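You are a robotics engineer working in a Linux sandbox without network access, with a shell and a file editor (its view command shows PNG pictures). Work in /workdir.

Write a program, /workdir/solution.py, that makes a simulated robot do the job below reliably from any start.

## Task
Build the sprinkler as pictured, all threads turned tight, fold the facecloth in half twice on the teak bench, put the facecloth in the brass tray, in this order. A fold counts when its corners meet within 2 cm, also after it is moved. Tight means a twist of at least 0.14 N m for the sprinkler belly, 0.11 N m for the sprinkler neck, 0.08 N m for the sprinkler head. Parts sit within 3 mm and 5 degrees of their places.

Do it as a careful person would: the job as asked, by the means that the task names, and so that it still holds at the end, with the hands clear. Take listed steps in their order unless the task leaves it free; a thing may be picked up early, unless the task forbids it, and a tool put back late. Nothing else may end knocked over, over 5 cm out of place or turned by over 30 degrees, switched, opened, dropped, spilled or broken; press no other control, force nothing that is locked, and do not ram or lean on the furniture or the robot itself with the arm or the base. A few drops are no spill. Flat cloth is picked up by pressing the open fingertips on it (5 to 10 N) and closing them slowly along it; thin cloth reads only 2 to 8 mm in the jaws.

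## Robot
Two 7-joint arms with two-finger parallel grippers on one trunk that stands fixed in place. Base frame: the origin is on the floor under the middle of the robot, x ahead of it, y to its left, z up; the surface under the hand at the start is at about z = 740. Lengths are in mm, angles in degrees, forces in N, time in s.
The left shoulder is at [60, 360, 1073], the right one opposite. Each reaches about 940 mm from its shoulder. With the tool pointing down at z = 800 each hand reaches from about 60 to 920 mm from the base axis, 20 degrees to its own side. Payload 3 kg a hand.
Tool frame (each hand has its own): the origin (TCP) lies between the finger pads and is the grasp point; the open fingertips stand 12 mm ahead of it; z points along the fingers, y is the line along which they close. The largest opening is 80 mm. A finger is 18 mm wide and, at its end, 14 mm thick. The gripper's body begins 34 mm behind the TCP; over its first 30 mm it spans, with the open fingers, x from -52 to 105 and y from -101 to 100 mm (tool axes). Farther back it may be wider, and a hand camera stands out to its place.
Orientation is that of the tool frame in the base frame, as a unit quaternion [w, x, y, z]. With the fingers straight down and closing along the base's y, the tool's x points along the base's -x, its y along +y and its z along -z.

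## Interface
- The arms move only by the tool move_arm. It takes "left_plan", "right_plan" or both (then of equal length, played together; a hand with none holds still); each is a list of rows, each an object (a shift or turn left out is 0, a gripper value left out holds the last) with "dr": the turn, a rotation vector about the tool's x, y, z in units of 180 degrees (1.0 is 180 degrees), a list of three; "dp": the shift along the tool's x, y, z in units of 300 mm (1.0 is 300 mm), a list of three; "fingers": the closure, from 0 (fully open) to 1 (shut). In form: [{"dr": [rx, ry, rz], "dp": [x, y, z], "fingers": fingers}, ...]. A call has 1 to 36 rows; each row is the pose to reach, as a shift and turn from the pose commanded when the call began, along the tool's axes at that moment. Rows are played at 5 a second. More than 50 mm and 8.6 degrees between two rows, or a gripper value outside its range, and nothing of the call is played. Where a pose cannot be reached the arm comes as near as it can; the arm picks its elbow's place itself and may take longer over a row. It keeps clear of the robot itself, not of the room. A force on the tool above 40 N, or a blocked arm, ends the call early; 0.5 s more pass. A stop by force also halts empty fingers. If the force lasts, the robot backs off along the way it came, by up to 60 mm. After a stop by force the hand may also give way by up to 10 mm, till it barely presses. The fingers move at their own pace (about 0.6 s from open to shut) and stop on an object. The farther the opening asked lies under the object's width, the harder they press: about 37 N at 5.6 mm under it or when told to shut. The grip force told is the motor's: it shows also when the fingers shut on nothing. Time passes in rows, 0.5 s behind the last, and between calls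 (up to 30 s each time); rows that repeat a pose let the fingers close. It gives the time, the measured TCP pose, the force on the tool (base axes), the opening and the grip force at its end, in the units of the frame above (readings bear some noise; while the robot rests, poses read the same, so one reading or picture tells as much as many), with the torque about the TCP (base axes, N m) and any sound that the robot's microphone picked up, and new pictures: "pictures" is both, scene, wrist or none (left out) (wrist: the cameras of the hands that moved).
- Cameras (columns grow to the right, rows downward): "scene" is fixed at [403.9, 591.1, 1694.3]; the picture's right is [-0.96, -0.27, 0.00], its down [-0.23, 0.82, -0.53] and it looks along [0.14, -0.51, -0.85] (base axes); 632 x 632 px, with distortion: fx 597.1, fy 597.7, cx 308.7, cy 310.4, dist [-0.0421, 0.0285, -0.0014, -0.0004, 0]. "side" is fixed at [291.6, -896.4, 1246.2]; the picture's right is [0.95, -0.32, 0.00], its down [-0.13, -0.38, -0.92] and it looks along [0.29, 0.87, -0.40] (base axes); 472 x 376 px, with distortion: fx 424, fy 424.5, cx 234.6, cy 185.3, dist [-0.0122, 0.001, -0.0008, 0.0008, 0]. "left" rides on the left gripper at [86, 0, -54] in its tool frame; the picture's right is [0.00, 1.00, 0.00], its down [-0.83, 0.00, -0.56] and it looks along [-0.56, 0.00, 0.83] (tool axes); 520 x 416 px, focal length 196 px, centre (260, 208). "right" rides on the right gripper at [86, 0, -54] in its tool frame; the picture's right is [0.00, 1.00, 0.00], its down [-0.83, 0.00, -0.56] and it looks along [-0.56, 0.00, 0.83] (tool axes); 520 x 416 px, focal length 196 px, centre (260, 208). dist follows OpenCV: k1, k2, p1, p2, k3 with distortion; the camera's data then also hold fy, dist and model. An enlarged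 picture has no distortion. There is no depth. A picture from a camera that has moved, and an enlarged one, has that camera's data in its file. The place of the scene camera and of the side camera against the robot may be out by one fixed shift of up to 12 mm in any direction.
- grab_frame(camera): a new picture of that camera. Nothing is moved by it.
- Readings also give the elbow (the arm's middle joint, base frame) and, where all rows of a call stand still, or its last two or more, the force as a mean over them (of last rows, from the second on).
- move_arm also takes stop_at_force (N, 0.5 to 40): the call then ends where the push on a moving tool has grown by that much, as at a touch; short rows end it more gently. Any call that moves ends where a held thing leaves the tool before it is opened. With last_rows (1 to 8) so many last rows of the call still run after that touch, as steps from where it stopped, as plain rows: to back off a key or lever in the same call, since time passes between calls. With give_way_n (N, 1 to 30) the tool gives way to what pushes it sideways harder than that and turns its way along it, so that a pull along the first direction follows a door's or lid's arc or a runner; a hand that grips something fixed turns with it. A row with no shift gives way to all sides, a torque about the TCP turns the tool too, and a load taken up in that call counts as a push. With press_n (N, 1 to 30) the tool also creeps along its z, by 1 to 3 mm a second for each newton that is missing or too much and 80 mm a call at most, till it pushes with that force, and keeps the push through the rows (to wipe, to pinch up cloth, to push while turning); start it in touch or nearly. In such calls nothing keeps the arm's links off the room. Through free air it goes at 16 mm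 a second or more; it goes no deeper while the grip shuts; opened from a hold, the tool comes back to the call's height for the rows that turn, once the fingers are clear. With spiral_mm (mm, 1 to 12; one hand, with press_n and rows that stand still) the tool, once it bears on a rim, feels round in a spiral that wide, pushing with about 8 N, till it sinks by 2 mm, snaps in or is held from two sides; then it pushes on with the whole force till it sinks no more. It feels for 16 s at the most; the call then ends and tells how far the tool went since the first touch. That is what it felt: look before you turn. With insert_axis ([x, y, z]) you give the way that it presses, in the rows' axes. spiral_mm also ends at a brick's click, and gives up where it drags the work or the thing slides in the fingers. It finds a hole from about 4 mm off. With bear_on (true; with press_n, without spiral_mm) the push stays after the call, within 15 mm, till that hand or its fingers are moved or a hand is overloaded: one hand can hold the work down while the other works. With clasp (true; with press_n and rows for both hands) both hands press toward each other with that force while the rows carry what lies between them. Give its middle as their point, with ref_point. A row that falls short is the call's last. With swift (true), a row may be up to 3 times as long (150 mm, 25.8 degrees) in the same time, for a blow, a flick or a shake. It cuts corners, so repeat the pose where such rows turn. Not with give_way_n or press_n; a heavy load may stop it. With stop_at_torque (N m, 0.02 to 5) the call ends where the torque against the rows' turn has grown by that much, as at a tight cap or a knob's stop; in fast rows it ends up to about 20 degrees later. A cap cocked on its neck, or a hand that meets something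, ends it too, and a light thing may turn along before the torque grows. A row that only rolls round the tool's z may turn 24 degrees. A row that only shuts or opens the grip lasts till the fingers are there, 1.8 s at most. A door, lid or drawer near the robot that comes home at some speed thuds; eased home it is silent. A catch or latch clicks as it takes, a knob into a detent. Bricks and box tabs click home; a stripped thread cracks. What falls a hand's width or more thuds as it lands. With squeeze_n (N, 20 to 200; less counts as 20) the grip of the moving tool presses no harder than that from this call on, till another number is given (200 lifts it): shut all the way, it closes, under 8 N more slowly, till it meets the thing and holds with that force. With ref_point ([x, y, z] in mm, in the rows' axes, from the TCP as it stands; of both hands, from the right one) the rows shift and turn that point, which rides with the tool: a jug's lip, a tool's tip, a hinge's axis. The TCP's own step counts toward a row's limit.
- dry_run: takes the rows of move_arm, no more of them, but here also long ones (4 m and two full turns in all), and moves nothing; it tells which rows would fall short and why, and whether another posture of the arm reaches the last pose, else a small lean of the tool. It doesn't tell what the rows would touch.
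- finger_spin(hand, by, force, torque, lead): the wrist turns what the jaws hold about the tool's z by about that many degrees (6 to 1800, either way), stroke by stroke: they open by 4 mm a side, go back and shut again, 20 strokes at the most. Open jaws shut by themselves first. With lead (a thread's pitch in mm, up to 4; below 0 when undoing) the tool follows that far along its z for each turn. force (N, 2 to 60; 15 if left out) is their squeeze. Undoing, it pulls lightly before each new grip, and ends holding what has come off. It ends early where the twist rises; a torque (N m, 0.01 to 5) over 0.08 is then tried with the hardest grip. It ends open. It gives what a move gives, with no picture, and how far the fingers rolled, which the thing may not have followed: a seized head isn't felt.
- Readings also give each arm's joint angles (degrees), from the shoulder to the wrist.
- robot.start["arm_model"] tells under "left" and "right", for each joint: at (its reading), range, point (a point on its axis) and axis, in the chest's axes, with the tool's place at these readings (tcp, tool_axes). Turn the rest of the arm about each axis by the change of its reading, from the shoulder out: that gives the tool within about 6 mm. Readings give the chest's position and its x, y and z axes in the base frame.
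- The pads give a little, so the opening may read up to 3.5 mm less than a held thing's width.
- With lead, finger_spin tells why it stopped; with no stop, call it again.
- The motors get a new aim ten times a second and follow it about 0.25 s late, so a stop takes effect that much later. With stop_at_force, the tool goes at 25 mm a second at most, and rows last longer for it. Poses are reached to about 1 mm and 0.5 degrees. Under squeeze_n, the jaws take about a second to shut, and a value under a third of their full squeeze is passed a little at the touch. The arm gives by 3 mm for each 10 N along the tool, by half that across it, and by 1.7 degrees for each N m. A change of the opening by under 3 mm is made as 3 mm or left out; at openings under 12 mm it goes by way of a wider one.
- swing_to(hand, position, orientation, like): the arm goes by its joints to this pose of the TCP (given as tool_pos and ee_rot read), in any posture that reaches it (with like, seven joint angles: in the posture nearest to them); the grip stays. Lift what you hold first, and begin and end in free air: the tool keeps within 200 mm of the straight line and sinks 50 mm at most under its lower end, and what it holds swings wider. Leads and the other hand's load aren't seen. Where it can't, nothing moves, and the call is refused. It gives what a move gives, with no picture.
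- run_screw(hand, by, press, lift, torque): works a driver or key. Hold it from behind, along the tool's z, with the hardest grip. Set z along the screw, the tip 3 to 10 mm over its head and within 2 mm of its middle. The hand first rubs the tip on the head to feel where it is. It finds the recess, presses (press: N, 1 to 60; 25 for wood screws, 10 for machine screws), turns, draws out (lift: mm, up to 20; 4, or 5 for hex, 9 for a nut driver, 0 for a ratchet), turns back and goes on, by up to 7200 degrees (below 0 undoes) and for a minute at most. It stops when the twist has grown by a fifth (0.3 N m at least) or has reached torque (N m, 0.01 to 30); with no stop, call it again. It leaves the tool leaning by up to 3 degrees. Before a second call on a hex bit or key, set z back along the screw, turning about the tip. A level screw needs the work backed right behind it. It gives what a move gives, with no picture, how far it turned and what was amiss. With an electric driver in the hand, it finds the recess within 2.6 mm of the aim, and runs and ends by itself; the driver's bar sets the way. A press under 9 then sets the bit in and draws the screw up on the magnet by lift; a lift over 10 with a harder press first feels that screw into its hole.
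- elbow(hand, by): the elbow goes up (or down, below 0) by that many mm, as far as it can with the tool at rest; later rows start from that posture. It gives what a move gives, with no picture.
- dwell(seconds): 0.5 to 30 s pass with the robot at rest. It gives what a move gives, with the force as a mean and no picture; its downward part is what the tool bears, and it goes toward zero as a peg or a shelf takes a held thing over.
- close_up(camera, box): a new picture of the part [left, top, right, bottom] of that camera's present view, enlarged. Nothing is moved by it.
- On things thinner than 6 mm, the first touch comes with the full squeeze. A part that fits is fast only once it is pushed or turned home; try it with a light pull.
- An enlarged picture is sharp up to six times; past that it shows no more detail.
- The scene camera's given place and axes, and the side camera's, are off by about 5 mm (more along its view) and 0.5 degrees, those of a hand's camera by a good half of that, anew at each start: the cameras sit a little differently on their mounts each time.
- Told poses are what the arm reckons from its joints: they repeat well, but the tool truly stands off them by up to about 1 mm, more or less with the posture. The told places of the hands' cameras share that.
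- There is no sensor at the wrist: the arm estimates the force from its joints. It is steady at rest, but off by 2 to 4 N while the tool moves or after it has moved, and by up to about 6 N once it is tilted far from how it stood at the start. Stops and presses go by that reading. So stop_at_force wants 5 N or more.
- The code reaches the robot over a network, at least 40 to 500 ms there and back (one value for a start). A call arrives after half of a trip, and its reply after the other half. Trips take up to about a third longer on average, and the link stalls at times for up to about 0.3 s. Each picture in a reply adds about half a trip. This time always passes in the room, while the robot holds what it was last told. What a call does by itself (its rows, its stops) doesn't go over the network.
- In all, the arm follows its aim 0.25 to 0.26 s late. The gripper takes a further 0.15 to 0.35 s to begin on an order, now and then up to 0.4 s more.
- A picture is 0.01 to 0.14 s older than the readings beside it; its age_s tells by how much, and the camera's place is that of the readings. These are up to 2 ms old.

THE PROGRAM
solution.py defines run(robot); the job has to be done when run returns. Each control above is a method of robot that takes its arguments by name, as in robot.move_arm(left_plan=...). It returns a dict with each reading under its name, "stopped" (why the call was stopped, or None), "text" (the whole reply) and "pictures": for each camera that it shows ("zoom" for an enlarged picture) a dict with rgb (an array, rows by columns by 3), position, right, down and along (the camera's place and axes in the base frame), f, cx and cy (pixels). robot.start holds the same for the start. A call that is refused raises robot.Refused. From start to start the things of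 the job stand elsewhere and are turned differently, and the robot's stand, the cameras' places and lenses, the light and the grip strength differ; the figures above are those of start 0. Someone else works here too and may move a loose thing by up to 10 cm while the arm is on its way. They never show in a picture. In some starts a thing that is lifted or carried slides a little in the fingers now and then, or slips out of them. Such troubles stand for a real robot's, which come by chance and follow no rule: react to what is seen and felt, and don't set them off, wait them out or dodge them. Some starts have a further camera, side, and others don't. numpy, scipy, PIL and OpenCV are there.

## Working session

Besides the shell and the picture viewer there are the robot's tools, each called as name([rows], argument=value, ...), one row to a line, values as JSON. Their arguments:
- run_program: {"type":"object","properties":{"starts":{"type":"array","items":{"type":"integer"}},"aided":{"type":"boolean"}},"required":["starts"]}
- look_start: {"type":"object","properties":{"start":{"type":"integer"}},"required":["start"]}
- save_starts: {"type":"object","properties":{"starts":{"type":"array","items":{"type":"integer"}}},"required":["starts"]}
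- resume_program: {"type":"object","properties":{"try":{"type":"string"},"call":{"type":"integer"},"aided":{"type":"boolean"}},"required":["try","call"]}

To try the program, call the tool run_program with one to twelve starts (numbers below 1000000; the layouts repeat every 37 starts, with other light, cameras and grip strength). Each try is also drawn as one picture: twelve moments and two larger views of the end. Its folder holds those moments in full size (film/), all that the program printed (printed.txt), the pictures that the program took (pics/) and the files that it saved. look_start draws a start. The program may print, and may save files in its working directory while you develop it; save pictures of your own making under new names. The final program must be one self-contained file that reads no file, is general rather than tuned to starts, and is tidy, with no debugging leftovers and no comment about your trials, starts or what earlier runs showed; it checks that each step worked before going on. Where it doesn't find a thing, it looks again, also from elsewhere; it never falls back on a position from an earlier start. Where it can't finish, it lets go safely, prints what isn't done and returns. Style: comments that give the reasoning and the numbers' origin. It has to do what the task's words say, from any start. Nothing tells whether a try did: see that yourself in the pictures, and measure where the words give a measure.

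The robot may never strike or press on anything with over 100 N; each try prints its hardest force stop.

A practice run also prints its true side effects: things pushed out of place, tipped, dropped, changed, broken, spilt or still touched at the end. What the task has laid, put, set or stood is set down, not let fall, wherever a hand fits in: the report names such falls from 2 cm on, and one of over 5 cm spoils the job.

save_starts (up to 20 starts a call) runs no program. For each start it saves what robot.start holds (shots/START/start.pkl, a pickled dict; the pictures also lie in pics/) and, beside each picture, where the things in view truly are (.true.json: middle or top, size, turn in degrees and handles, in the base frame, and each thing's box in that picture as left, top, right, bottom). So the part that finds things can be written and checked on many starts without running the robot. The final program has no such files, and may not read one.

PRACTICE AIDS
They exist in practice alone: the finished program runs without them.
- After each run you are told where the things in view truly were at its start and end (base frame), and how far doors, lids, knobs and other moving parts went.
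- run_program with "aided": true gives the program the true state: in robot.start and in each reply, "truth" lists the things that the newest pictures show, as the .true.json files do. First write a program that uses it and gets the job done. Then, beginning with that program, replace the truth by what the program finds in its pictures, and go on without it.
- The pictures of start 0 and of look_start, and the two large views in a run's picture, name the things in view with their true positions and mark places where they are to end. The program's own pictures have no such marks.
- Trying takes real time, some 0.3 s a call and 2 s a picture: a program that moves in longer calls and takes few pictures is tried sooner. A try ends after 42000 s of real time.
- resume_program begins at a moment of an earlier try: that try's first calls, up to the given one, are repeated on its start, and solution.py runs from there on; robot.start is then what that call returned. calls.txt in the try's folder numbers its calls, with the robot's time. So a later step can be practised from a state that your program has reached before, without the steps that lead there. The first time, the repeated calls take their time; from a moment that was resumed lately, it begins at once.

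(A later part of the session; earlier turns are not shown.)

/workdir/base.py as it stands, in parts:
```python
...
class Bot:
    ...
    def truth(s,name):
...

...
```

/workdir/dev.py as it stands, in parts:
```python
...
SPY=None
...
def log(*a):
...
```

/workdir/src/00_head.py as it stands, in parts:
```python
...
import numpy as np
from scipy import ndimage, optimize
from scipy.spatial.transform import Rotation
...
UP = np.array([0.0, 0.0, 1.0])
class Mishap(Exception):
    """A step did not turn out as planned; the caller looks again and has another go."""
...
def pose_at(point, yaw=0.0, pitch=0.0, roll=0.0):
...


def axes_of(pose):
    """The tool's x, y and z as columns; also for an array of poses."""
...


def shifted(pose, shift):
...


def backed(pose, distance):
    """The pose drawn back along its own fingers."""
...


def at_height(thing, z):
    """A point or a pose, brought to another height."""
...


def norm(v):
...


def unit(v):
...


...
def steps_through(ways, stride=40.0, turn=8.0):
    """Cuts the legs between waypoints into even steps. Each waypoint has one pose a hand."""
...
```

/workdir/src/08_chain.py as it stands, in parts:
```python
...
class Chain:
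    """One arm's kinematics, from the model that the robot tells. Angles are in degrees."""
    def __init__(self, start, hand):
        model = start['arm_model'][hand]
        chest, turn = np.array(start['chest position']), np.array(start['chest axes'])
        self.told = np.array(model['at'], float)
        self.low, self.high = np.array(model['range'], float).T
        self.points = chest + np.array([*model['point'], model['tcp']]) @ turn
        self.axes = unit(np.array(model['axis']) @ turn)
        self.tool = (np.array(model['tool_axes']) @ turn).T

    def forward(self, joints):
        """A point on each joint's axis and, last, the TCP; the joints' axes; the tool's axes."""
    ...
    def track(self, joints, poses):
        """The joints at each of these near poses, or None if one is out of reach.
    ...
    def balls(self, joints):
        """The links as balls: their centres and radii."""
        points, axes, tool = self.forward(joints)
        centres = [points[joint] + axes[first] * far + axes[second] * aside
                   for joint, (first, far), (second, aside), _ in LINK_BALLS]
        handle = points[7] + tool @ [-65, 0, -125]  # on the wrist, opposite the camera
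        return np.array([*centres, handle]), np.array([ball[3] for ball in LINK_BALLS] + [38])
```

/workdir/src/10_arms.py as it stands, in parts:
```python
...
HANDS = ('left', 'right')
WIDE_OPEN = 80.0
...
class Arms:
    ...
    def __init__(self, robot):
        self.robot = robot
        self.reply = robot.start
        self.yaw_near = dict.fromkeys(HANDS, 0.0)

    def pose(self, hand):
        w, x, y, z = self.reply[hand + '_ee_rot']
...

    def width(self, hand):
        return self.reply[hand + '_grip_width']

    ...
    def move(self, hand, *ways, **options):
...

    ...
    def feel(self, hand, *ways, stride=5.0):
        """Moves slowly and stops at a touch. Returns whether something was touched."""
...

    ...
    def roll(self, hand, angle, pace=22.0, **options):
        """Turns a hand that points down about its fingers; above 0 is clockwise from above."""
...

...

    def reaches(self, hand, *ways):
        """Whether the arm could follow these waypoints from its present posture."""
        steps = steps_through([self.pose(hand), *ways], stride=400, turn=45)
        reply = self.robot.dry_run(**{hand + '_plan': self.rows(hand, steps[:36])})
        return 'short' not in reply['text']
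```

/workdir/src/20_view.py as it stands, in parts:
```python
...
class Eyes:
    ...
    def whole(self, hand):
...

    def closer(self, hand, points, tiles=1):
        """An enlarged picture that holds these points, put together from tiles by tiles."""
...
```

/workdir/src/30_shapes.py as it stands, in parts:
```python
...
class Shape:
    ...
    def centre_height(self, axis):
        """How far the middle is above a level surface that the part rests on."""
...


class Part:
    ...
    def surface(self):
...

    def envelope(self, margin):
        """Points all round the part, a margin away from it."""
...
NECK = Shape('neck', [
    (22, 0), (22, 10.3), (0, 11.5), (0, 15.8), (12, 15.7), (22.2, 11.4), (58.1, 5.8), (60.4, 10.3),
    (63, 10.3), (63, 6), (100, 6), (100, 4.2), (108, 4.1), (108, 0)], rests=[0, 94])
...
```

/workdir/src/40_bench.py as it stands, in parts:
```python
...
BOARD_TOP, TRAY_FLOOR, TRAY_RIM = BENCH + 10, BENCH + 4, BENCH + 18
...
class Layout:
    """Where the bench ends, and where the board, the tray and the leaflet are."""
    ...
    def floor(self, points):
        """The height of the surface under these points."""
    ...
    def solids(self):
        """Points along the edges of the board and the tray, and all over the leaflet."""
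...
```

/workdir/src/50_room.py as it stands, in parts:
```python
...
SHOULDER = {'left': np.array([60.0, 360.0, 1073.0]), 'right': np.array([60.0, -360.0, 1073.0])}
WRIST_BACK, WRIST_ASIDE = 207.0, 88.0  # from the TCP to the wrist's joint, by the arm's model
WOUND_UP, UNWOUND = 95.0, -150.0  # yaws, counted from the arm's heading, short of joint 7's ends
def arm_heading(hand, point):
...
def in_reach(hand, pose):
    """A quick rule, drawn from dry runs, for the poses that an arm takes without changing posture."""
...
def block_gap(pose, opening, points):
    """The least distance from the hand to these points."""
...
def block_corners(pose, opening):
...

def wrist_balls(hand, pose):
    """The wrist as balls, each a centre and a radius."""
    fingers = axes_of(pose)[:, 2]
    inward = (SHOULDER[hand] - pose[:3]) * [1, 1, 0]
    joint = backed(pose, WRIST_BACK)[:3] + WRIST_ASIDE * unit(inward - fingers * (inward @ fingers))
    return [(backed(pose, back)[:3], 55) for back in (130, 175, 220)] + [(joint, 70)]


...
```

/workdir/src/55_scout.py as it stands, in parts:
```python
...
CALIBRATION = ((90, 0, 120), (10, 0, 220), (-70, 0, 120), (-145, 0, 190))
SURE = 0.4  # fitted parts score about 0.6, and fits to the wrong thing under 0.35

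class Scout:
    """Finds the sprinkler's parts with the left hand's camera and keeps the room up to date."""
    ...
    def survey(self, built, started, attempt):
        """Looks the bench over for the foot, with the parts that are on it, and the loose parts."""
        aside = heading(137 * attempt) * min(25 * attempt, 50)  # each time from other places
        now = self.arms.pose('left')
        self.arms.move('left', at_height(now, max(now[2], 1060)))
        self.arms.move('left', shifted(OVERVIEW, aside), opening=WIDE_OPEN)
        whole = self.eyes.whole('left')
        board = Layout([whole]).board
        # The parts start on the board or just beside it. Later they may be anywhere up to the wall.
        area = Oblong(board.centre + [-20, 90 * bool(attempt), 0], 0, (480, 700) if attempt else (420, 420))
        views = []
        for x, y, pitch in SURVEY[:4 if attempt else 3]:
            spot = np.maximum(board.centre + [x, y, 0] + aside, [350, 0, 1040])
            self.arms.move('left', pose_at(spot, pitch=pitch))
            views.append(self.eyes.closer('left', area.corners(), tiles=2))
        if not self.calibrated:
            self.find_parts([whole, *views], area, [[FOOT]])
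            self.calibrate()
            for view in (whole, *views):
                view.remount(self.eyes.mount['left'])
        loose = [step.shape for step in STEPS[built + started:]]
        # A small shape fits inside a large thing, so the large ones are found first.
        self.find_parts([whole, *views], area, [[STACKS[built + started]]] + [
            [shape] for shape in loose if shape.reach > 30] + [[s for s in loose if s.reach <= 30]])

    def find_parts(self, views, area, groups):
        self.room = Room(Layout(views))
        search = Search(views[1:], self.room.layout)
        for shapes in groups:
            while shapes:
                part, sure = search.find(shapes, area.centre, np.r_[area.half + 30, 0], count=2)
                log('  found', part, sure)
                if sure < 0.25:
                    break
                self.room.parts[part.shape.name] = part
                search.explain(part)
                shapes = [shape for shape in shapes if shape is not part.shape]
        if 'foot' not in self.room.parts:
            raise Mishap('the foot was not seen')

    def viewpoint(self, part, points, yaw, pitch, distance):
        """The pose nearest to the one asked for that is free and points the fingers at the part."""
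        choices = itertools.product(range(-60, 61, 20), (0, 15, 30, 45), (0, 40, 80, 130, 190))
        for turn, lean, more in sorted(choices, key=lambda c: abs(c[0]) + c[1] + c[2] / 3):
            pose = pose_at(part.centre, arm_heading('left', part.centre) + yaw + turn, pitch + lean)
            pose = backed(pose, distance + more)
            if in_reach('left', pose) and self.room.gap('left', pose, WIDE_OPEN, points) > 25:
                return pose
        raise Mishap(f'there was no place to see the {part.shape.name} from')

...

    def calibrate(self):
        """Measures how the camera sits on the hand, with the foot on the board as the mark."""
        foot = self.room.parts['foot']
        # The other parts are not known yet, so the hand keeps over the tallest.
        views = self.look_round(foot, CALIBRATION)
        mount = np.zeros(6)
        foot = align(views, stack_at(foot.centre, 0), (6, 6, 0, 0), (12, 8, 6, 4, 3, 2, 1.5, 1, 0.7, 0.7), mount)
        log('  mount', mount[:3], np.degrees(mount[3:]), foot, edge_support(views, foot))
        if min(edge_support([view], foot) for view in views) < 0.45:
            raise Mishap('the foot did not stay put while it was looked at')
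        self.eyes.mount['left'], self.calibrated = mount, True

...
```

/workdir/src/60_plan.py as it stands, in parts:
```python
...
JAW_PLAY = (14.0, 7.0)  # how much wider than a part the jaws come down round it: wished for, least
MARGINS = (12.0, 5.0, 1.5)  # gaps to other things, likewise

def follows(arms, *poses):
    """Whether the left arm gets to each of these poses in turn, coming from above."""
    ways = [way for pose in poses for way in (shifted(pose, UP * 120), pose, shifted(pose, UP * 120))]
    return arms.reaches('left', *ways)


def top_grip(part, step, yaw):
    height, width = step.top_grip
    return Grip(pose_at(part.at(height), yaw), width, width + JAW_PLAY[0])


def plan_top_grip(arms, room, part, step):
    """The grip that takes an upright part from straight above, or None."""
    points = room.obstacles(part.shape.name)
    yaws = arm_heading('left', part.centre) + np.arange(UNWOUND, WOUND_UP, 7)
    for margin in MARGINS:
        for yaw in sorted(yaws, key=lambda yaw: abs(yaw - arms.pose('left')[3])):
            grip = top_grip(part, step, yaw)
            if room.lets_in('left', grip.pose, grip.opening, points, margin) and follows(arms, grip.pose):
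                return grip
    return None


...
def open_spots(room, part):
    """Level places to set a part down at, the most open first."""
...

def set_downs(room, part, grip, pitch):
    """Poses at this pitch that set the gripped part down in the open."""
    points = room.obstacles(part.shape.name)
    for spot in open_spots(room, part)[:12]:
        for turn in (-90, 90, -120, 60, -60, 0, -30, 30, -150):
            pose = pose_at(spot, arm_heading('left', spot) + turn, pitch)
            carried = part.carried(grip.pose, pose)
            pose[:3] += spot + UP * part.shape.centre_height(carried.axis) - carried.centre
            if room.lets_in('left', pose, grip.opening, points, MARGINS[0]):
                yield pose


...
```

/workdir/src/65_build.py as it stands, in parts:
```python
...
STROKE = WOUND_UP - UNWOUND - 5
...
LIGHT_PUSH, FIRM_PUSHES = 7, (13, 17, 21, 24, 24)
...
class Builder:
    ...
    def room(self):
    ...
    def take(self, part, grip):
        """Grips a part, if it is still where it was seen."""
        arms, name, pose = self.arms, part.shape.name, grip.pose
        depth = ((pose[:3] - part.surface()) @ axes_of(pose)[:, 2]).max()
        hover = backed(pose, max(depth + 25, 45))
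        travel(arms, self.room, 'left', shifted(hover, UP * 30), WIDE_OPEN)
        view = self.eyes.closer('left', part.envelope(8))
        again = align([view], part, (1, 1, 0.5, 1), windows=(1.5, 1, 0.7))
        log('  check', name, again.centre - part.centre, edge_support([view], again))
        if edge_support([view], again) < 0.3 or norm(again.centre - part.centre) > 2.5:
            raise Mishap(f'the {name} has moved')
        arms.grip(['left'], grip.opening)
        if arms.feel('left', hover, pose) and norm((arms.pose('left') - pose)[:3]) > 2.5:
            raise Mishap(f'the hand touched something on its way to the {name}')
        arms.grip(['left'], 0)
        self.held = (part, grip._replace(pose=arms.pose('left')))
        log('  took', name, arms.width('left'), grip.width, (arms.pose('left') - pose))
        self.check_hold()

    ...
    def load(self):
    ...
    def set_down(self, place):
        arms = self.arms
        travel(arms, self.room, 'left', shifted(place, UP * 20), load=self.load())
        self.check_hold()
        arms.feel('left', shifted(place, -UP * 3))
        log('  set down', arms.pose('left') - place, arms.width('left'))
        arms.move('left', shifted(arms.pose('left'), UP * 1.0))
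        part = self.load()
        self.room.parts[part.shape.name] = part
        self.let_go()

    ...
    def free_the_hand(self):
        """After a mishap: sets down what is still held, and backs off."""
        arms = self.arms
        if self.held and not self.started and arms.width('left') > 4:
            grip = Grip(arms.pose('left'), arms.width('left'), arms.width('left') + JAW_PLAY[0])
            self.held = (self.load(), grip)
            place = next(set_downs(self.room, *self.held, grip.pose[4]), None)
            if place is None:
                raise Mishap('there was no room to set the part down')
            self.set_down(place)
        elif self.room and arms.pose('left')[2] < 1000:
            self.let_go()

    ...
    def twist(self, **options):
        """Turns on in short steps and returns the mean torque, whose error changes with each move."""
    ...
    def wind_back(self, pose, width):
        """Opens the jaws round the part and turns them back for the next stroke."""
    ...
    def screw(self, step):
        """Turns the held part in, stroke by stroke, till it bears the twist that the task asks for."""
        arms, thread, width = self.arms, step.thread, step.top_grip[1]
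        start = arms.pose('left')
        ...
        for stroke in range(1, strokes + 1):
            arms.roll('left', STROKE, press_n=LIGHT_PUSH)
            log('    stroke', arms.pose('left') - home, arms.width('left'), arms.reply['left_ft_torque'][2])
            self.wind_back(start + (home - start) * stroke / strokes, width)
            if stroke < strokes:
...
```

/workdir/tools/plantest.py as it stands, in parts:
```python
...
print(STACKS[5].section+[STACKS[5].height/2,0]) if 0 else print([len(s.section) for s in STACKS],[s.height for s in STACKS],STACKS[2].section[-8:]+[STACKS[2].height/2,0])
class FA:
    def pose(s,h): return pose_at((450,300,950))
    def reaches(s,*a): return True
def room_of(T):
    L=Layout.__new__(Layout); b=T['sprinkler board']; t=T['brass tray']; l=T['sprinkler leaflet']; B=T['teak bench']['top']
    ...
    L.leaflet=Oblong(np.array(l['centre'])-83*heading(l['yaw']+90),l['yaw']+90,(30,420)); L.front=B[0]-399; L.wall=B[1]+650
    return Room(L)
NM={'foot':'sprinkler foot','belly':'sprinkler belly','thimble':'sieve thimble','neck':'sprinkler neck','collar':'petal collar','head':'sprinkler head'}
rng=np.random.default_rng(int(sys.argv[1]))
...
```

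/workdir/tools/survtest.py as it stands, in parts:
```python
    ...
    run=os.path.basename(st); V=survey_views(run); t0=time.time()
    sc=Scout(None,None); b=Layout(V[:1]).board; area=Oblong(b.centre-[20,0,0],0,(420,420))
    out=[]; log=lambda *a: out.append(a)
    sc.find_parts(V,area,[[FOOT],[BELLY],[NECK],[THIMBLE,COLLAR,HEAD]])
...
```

View /workdir/v/a.png

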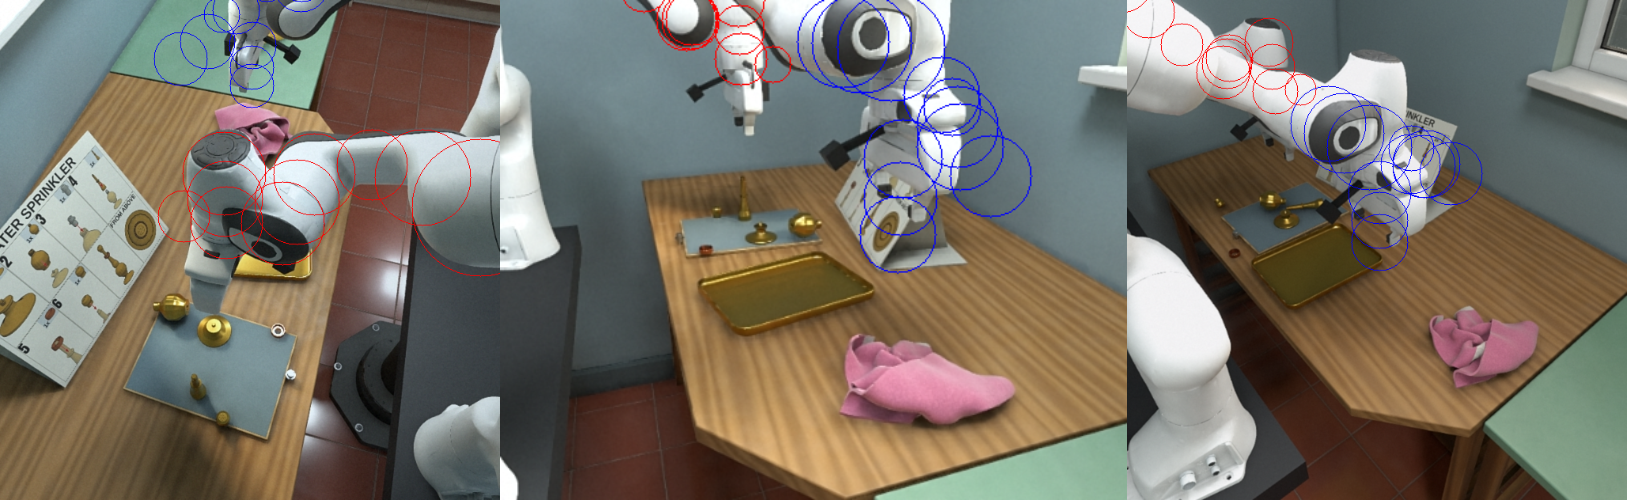

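```bash
cd /workdir && python3 - <<'EOF'
s=open('src/08_chain.py').read()
s=s.replace("        self.told = np.array(model['at'], float)\n","        self.mirror = 1 if hand == 'left' else -1  # the right arm is the left one's mirror image\n        self.told = np.array(model['at'], float)\n")
s=s.replace("centres = [points[joint] + axes[first] * far + axes[second] * aside","centres = [points[joint] + self.mirror * (axes[first] * far + axes[second] * aside)")
open('src/08_chain.py','w').write(s)

s=open('src/10_arms.py').read()
s=s.replace("        self.yaw_near = dict.fromkeys(HANDS, 0.0)\n","        self.yaw_near = dict.fromkeys(HANDS, 0.0)\n        self.chain = {hand: Chain(robot.start, hand) for hand in HANDS}\n")
s=s.replace("    def width(self, hand):","    def joints(self, hand):\n        return np.array(self.reply[hand + '_joint angles'], float)\n\n    def width(self, hand):")
s=s.replace("    def reaches(self, hand, *ways):",'''    def raise_elbow(self, hand):
        """Move by move the elbow drifts to one side; this brings it back over the arm."""
        points = self.chain[hand].forward(self.joints(hand))[0]
        if abs((points[3] - points[0]) @ unit(np.cross(points[4] - points[0], UP))) > 60:
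            self.reply = self.robot.elbow(hand=hand, by=100)

    def reaches(self, hand, *ways):''')
open('src/10_arms.py','w').write(s)

s=open('src/50_room.py').read()
a=s.index("def wrist_balls"); 
s=s[:a]+'''Stance = namedtuple('Stance', 'hand pose joints')
Route = namedtuple('Route', 'ways end')


def stance(arms, hand):
    return Stance(hand, arms.pose(hand), arms.joints(hand))


class Room:
    """The things on the bench, for the hands and the arms to keep clear of."""

    def __init__(self, layout, chains):
        self.layout, self.chains = layout, chains
        self.solids = layout.solids()
        self.parts = {}  # by name; the foot stands for all that is built on it

    def others(self, name):
        return [part for key, part in self.parts.items() if key != name]

    def obstacles(self, but=None):
        return np.vstack([self.solids] + [part.surface() for part in self.others(but)])

    def ball_gap(self, centres, radii, points):
        """The least distance from these balls to the points, the wall and the ground."""
        gaps = [spatial.distance.cdist(centres, points).min(1), self.layout.wall - centres[:, 1],
                centres[:, 2] - self.layout.floor(centres)]
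        return (np.min(gaps, axis=0) - radii).min()

    def gap(self, pose, opening, points, load=None):
        """The hand's least distance to the points and the wall; below 0 if it is too low."""
        corners = block_corners(pose, opening)
        if (corners[:, 2] < self.layout.floor(corners) + 1).any():
            return -1.0
        gaps = [block_gap(pose, opening, points), self.layout.wall - 10 - corners[:, 1].max()]
        if load:
            gaps.append(self.ball_gap(load.centre[None], load.shape.reach, points))
        return min(gaps)

    def lets_in(self, hand, pose, opening, points, margin):
        """Whether the hand can come to this pose both from above and along its fingers."""
        way = [pose, *(backed(pose, d) for d in (20, 45, 70)),
               *(shifted(start, UP * d) for start in (pose, backed(pose, 60)) for d in (30, 70, 120))]
        return all(in_reach(hand, stage) for stage in way[:4]) and all(
            self.gap(stage, opening, points) >= margin for stage in way)

    def trace(self, start, ways, points):
        """The stance after these waypoints, if the joints get there and the links stay clear."""
        chain = self.chains[start.hand]
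        postures = chain.track(start.joints, steps_through([start.pose, *ways], turn=12))
        # An arm that is nearer than 15 mm to something already may at least move away.
        margin = min(15, self.ball_gap(*chain.balls(start.joints), points) - 3)
        if postures and all(self.ball_gap(*chain.balls(q), points) > margin for q in postures[::-1]):
            return Stance(start.hand, ways[-1], postures[-1])
        return None

    def route(self, start, goal, opening, load=None):
        """The lowest way up, across and down to a pose that is clear, or None."""
        points = self.obstacles(load and load.shape.name)

        def crossings():
            for z in start.pose[2] + np.arange(0, 330, 30):
                first, last = at_height(start.pose, z), at_height(goal, max(z, goal[2]))
                upright = [np.r_[pose[:4], 0, 0] for pose in (first, last)]
                for ways in ([first, last], [first, *upright, last]):
                    if all(self.gap(pose, opening, points, load and load.carried(start.pose, pose)) > 18
                           for pose in steps_through(ways, stride=25, turn=12)):
                        yield ways

        for ways in itertools.islice(crossings(), 5):
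            end = self.trace(start, [*ways, goal], points)
            if end:
                return Route(ways, end)
        return None


LOOSE_TOP = BOARD_TOP + NECK.height + 30  # under this the TCP may meet a thing that was moved


def travel(arms, room, hand, goal, opening=None, load=None):
    """Takes the hand up, across and down to a pose."""
    route = room.route(stance(arms, hand), goal, max(arms.width(hand), opening or 0), load)
    if not route:
        raise Mishap('there was no clear way')
    first, *ways = route.ways
    if first[2] > arms.pose(hand)[2] + 1:
        arms.move(hand, first)
    arms.move(hand, *ways, at_height(goal, np.clip(LOOSE_TOP, goal[2], ways[-1][2])), opening=opening)
    if arms.pose(hand)[2] > goal[2] + 2 and arms.feel(hand, goal):
        raise Mishap('something was in the way')
'''
s=s.replace("WRIST_BACK, WRIST_ASIDE = 207.0, 88.0  # from the TCP to the wrist's joint, by the arm's model","WRIST_BACK = 207.0  # from the TCP to the wrist's joint, by the arm's model")
open('src/50_room.py','w').write(s)

s=open('src/00_head.py').read()
s=s.replace("from scipy import ndimage, optimize","from scipy import ndimage, optimize, spatial")
open('src/00_head.py','w').write(s)

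s=open('src/60_plan.py').read()
old=s[s.index("def follows("):s.index("def top_grip")]
new='''def hover_over(part, pose):
    """Where the hand stops for a last look before a grip, and where it turns in along its fingers."""
    depth = ((pose[:3] - part.surface()) @ axes_of(pose)[:, 2]).max()
    hover = backed(pose, max(depth + 25, 45))
    return shifted(hover, UP * 30), hover


def approach(arms, room, part, grip):
    """The left arm's stance at a grip, or None if it cannot get there."""
    lookout, hover = hover_over(part, grip.pose)
    route = room.route(stance(arms, 'left'), lookout, WIDE_OPEN)
    end = route and room.trace(route.end, [hover, grip.pose], room.obstacles())
    return end if end and arms.reaches('left', *route.ways, hover, grip.pose) else None


'''
s=s.replace(old,new)
s=s.replace("            if room.lets_in('left', grip.pose, grip.opening, points, margin) and follows(arms, grip.pose):","            if (room.lets_in('left', grip.pose, grip.opening, points, margin)\n                    and approach(arms, room, part, grip)):")
old=s[s.index("def set_downs("):]
new='''def plan_set_down(room, start, part, grip, pitch):
    """A pose at this pitch that sets the part in the hand down in the open, or None."""
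    points = room.obstacles(part.shape.name)
    tries = 0
    for spot, turn in itertools.product(open_spots(room, part)[:24:2], (-90, 90, -60, 60, -120, 0)):
        pose = pose_at(spot, arm_heading('left', spot) + turn, pitch)
        carried = part.carried(grip.pose, pose)
        pose[:3] += spot + UP * part.shape.centre_height(carried.axis) - carried.centre
        if room.lets_in('left', pose, grip.opening, points, MARGINS[0]):
            route = room.route(start, shifted(pose, UP * 20), grip.width, part)
            if route and room.trace(route.end, [pose, backed(pose, 55)], points):
                return pose
            tries += 1
            if tries > 10:
                break
    return None


def plan_move(arms, room, part, choices):
    """The first of these grips and pitches that there is room for, with a pose to set down from."""
    points = room.obstacles(part.shape.name)
    failed = []
    for play, (grip, pitch) in itertools.product(JAW_PLAY, choices):
        grip = grip._replace(opening=grip.width + play)
        # Where the arm cannot make a grip, it cannot make one a few degrees from it either.
        angles = np.r_[grip.pose[3:5], pitch]
        if (any(np.abs(angles - other).max() < 7 for other in failed)
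                or not room.lets_in('left', grip.pose, grip.opening, points, MARGINS[-1])):
            continue
        start = approach(arms, room, part, grip)
        place = plan_set_down(room, start, part, grip, pitch) if start else None
        if place is not None:
            return grip, place
        failed.append(angles)
    return None
'''
s=s.replace(old,new)
open('src/60_plan.py','w').write(s)

s=open('src/65_build.py').read()
s=s.replace('''        depth = ((pose[:3] - part.surface()) @ axes_of(pose)[:, 2]).max()
        hover = backed(pose, max(depth + 25, 45))
        travel(arms, self.room, 'left', shifted(hover, UP * 30), WIDE_OPEN)
''','''        lookout, hover = hover_over(part, pose)
        travel(arms, self.room, 'left', lookout, WIDE_OPEN)
''')
s=s.replace("place = next(set_downs(self.room, *self.held, grip.pose[4]), None)","place = plan_set_down(self.room, stance(arms, 'left'), *self.held, grip.pose[4])")
s=s.replace("        arms.feel('left', shifted(place, -UP * 3))\n","        arms.feel('left', shifted(place, -UP * 3), stride=2)\n")
s=s.replace('''            arms.roll('left', STROKE, press_n=LIGHT_PUSH)
''','''            if stroke == 2:  #DEV
                arms.grip(['left'], width + 10); self.twist(); self.wind_back(start + (home - start) / strokes, width); arms.grip(['left'], 0); self.twist(press_n=13); self.wind_back(start + (home - start) / strokes, width); arms.grip(['left'], 0)  #DEV
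            arms.roll('left', STROKE, press_n=LIGHT_PUSH)
''')
open('src/65_build.py','w').write(s)

s=open('src/55_scout.py').read()
s=s.replace("SURE = 0.4  # fitted parts score about 0.6, and fits to the wrong thing under 0.35","SURE = 0.3  # fitted parts score 0.4 to 0.7, and fits to the wrong thing under 0.25")
s=s.replace("self.room = Room(Layout(views))","self.room = Room(Layout(views), self.arms.chain)")
old=s[s.index("    def viewpoint("):s.index("    def calibrate(")]
new='''    def viewpoint(self, part, yaw, pitch, distance):
        """The pose nearest to the one asked for that is free and points the fingers at the part."""
        points = self.room.obstacles()
        choices = itertools.product(range(-60, 61, 20), (0, 15, 30, 45), (0, 40, 80, 130, 190))
        for turn, lean, more in sorted(choices, key=lambda c: abs(c[0]) + c[1] + c[2] / 3):
            pose = pose_at(part.centre, arm_heading('left', part.centre) + yaw + turn, pitch + lean)
            pose = backed(pose, distance + more)
            if (in_reach('left', pose) and self.room.gap(pose, WIDE_OPEN, points) > 25
                    and self.room.route(stance(self.arms, 'left'), pose, WIDE_OPEN)):
                return pose
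        raise Mishap(f'there was no place to see the {part.shape.name} from')

    def look_round(self, part, looks):
        """Enlarged pictures of a part from several sides."""
        wound = self.arms.pose('left')[3] - arm_heading('left', part.centre)
        views = []
        for look in looks[::1 if abs(looks[0][0] - wound) < abs(looks[-1][0] - wound) else -1]:
            travel(self.arms, self.room, 'left', self.viewpoint(part, *look), WIDE_OPEN)
            self.arms.raise_elbow('left')
            views.append(self.eyes.closer('left', part.envelope(18)))
        return views

'''
s=s.replace(old,new)
s=s.replace("        whole = self.eyes.whole('left')\n","        self.arms.raise_elbow('left')\n        whole = self.eyes.whole('left')\n")
s=s.replace("        for shapes in groups:\n","        log('  layout', self.room.layout.front - SPY.truth['bench']['top'][0], self.room.layout.wall - SPY.truth['bench']['top'][1]) if 'bench' in SPY.truth else 0\n        for shapes in groups:\n")
open('src/55_scout.py','w').write(s)

s=open('tools/plantest.py').read()
old=s[s.index("class FA:"):s.index("def room_of")]
s=s.replace(old,'''S0=pickle.load(open('/workdir/shots/0/start.pkl','rb')); CH={h:Chain(S0,h) for h in HANDS}
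class FA:
    def __init__(s,p):
        s.p=pose_at(at_height(p.centre,p.centre[2]+150),arm_heading('left',p.centre)+[85,-145][rng.integers(2)]); s.p[:2]+=unit(s.p[:2]-[60,360])*max(0,330-norm(s.p[:2]-[60,360]))
        s.q=CH['left'].track(CH['left'].told,steps_through([pose_at(S0['left_tool_pos']),s.p]))[-1]
    def pose(s,h): return s.p
    def joints(s,h): return s.q
    def reaches(s,*a): return True
''').replace("FA()","FA(p)").replace("return Room(L)","return Room(L,CH)")
open('tools/plantest.py','w').write(s)
s=open('tools/survtest.py').read().replace("Scout(None,None)","Scout(type('A',(),{'chain':None}),None)").replace("log=lambda *a: out.append(a)","log=lambda *a: out.append(a) if a[0]=='  found' else 0")
open('tools/survtest.py','w').write(s)
EOF
(python3 tools/plantest.py 1 > v/p1.txt &  python3 tools/plantest.py 2 > v/p2.txt; wait); tail -n 37 v/p1.txt | sed 's/,w[0-9]*+14//g' | cut -c1-200; grep -E "FAIL|LOOP" v/p2.txt
```

```text
0 belly99>(0,0)99>(52,-39)8 1
1 belly99>(44,-40)15 thimble76>(0,0)76>(-32,44)0 neck96>(-14,-14)96>(36,-58)0 4
2 incomplete
3 belly99>(52,-39)8 neck96>(36,-52)8 collar27>(24,-3)0 3
4 belly99>(44,-40)15 neck96>(21,21)96>(-32,54)8 head134>(36,-22)76>(32,-35)8 5
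5 belly99>(0,0)99>(52,-39)8 neck96>(32,-56)8 collar0>(7,7)0 head0>(21,21)0 10
6 belly102>(48,-39)15 neck96>(7,7)96>(36,-58)0 collar25>(12,37)0 head0>(-14,-14)0 9
7 belly99>(44,-40)15 neck96>(-7,-7)96>(40,-54)0 4
8 belly99>(0,0)99>(-36,48)15 thimble180>(21,21)180>(-32,36)112>(-16,18)76>(-32,44)0 neck96>(40,-56)0 collar0>(14,14)0 head180>(48,-32)100>(44,-35)15 14
9 belly99>(-36,48)15 neck96>(0,0)96>(40,-54)0 collar32>(24,-8)0 head2 4
10 belly99>(36,-48)15 neck96>(-7,-7)96>(36,-58)0 collar0>(-21,-21)0 5
11 belly99>(52,-39)8 thimble76>(36,-32)8 neck96>(48,-40)8 collar0 FAIL head94>(42,42)94>(-32,47)15 9
12 belly99>(44,-40)15 thimble0>(7,7)0 neck96>(-28,-28)96>(44,-50)0 collar23>(-24,-1)0 9
13 thimble76>(-20,48,w20+7)8 neck96>(48,-40)8 head0>(14,14)0 3
14 belly99>(0,0)99>(0,0)99>(52,-39)8 thimble76>(0,0)76>(44,-32)0 neck96>(-32,56)8 collar0>(-7,-7)0 head0>(7,7)0 12
15 belly99>(44,-40)15 thimble0>(14,14)0 neck96>(0,0)96>(44,-50)0 collar0>(21,21)0 head75>(-32,43)0 5
16 belly99>(52,-39)8 thimble0>(7,7)0 neck91>(-14,-14)91>(40,-54)0 head180>(48,-32)100>(0,0)94>(0,0)94>(0,0)94>(0,0)94 LOOP 15
17 belly99>(52,-39)8 thimble0>(21,21)0 neck96>(-14,-14)96>(36,-58)0 head0>(14,14)0 7
18 incomplete
19 belly99>(52,-39)8 neck96>(0,0)96>(36,-58)0 4
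20 thimble0>(0,0)0 neck96>(-7,-7)96>(40,-54)0 collar0>(14,14)0 head0>(7,7)0 9
21 belly99>(0,0)99>(44,-40)15 neck94>(21,21)94>(36,-58)0 collar0 FAIL 8
22 belly99>(0,0)99>(-36,48)15 neck96>(48,-48)0 5
23 belly99>(0,0)99>(44,-40)15 thimble76 FAIL neck96>(0,0)96>(40,-54)0 collar0>(-21,-21)0 head180>(36,-32)112>(0,0)94>(0,0)94>(0,0)94>(0,0)94 LOOP 13
24 belly99>(36,-48)15 neck96>(-32,49)15 collar0>(-14,-14)0 6
25 thimble0>(14,14)0 neck96>(24,-57)15 head0>(7,7)0 6
26 belly99>(48,-43)8 thimble0>(7,7)0 neck96>(48,-40)8 collar45 FAIL head0>(7,7)0 9
27 collar0>(0,0)0 head0>(7,7)0 4
28 belly99>(52,-39)8 neck96>(48,-40)8 head180>(-8,47)125>(36,-22)76>(32,-35)8 7
29 neck96>(0,0)96>(40,-54)0 collar33>(4,37)0 2
30 belly99>(40,-44)15 thimble0>(28,28)0 neck96>(-28,53)15 collar0>(21,21)0 9
31 belly99>(36,-48)15 1
32 belly99>(44,-40)15 thimble0>(-21,-21)0 head0>(7,7)0 6
33 belly99>(-36,48)15 neck96>(48,-48)0 3
34 belly99>(48,-43)8 neck96>(-14,-14)96>(44,-50)0 collar46>(44,-2)0 head75>(-32,43)0 5
35 belly99>(-32,52)15 thimble76>(0,0)76>(-32,44)0 neck96>(0,0)96>(44,-50)0 collar27>(-28,-1)0 head180>(-32,48)100>(0,0)94>(0,0)94>(0,0)94>(0,0)94 LOOP 15
36 belly99>(36,-48)15 neck96>(21,21)96>(-32,54)8 5
11 belly99>(36,-48,w58+14)15 thimble76>(28,28,w27+14)76>(44,-32,w20+14)0 neck96>(48,-40,w22+14)8 collar0 FAIL head94>(35,35,w28+14)94>(0,0,w27+14)94>(44,-35,w27+14)15 8
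16 belly99>(36,-48,w58+14)15 thimble0>(7,7,w20+14)0 neck91>(-14,-14,w21+14)91>(40,-54,w12+14)0 head180>(48,-32,w27+14)100>(0,0,w27+14)94>(0,0,w27+14)94>(0,0,w27+14)94>(0,0,w27+14)94 LOOP 14
21 belly99>(52,-39,w58+14)8 neck94>(21,21,w21+14)94>(36,-58,w12+14)0 collar0 FAIL 5
23 belly99>(52,-39,w58+14)8 thimble76 FAIL neck96>(0,0,w21+14)96>(40,-54,w12+14)0 collar0 FAIL head180>(-32,48,w26+14)100>(0,0,w27+14)94>(0,0,w27+14)94>(0,0,w27+14)94>(0,0,w27+14)94 LOOP 13
26 belly99>(56,-35,w58+14)8 thimble0>(7,7,w20+14)0 neck96>(48,-40,w22+14)8 collar45 FAIL head0>(7,7,w27+14)0 11
35 belly99>(-36,48,w58+14)15 thimble76>(7,7,w26+14)76>(44,-32,w20+14)0 neck96>(0,0,w21+14)96>(44,-50,w20+14)0 collar27>(-28,-1,w29+14)0 head180>(-32,48,w26+14)100>(0,0,w27+14)94>(0,0,w27+14)94>(0,0,w27+14)94>(0,0,w27+14)94 LOOP 16
```

```bash
cd /workdir && ls -la . src tools old && wc -l src/*.py && cat mk.sh
```

```text
.:
total 168
drwxr-xr-x 10 agent agent  4096 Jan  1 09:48 .
drwxr-xr-x 22 root  root   4096 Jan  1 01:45 ..
-rw-r--r--  1 agent agent  5970 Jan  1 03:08 base.py
-rw-r--r--  1 agent agent  2517 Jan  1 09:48 dev.py
-rw-r--r--  1 agent agent  4767 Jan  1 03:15 e1.py
-rw-r--r--  1 agent agent   913 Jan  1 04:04 e2.py
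-rw-r--r--  1 agent agent   528 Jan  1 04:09 e3.py
-rw-r--r--  1 agent agent   380 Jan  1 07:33 e4.py
-rw-r--r--  1 agent agent   185 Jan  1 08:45 e5.py
-rw-r--r--  1 agent agent  1060 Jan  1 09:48 e6.py
-rw-r--r--  1 agent agent  2418 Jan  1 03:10 kin.py
-rwxr-xr-x  1 agent agent    89 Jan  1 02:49 mk.sh
drwxr-xr-x  2 agent agent  4096 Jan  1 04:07 old
drwxr-xr-x  2 agent agent  4096 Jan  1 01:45 pics
drwxr-xr-x 73 agent agent  4096 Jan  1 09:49 runs
drwxr-xr-x 39 agent agent  4096 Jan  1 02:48 shots
-rw-r--r--  1 agent agent 73021 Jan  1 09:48 solution.py
drwxr-xr-x  2 agent agent  4096 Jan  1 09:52 src
drwxr-xr-x  3 agent agent  4096 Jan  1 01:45 start0
drwxr-xr-x  2 agent agent  4096 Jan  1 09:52 tools
drwxr-xr-x  2 agent agent  4096 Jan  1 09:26 v

old:
total 36
drwxr-xr-x  2 agent agent 4096 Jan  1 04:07 .
drwxr-xr-x 10 agent agent 4096 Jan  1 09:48 ..
-rw-r--r--  1 agent agent 5970 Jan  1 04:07 base.py
-rw-r--r--  1 agent agent 2172 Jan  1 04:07 dev.py
-rw-r--r--  1 agent agent 4767 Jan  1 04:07 e1.py
-rw-r--r--  1 agent agent  913 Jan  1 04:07 e2.py
-rw-r--r--  1 agent agent 2418 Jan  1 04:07 kin.py

src:
total 100
drwxr-xr-x  2 agent agent  4096 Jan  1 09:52 .
drwxr-xr-x 10 agent agent  4096 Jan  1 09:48 ..
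-rw-r--r--  1 agent agent  2490 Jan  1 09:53 00_head.py
-rw-r--r--  1 agent agent  3420 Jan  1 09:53 08_chain.py
-rw-r--r--  1 agent agent  5732 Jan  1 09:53 10_arms.py
-rw-r--r--  1 agent agent  5656 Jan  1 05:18 20_view.py
-rw-r--r--  1 agent agent  9332 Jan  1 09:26 30_shapes.py
-rw-r--r--  1 agent agent  3920 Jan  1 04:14 35_fit.py
-rw-r--r--  1 agent agent  6879 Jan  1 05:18 40_bench.py
-rw-r--r--  1 agent agent  6556 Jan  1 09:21 45_search.py
-rw-r--r--  1 agent agent  5579 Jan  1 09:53 50_room.py
-rw-r--r--  1 agent agent  7549 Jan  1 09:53 55_scout.py
-rw-r--r--  1 agent agent  7426 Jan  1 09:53 60_plan.py
-rw-r--r--  1 agent agent 11247 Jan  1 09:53 65_build.py

tools:
total 72
drwxr-xr-x  2 agent agent 4096 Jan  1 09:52 .
drwxr-xr-x 10 agent agent 4096 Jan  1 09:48 ..
-rw-r--r--  1 agent agent 4654 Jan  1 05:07 bundle.py
-rw-r--r--  1 agent agent 2576 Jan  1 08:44 env.py
-rw-r--r--  1 agent agent 1619 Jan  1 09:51 ik1.py
-rw-r--r--  1 agent agent  720 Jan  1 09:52 ik2.py
-rw-r--r--  1 agent agent 1220 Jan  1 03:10 k1.py
-rwxr-xr-x  1 agent agent  271 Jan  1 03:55 lg.sh
-rw-r--r--  1 agent agent  819 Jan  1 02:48 montage.py
-rw-r--r--  1 agent agent  621 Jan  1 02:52 ortho.py
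-rw-r--r--  1 agent agent 3003 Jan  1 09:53 plantest.py
-rw-r--r--  1 agent agent 2105 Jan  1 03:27 prof.py
-rw-r--r--  1 agent agent 1904 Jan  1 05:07 refine.py
-rw-r--r--  1 agent agent  822 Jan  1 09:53 survtest.py
-rw-r--r--  1 agent agent  776 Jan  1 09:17 t1.py
-rw-r--r--  1 agent agent  461 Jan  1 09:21 t2.py
-rw-r--r--  1 agent agent  181 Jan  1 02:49 truth.py
   81 src/00_head.py
   64 src/08_chain.py
  122 src/10_arms.py
  115 src/20_view.py
  182 src/30_shapes.py
   79 src/35_fit.py
  153 src/40_bench.py
  109 src/45_search.py
  122 src/50_room.py
  134 src/55_scout.py
  154 src/60_plan.py
  230 src/65_build.py
 1545 total
#!/bin/bash
# mk.sh part1.py part2.py ... -> solution.py
cat "$@" > /workdir/solution.py
```

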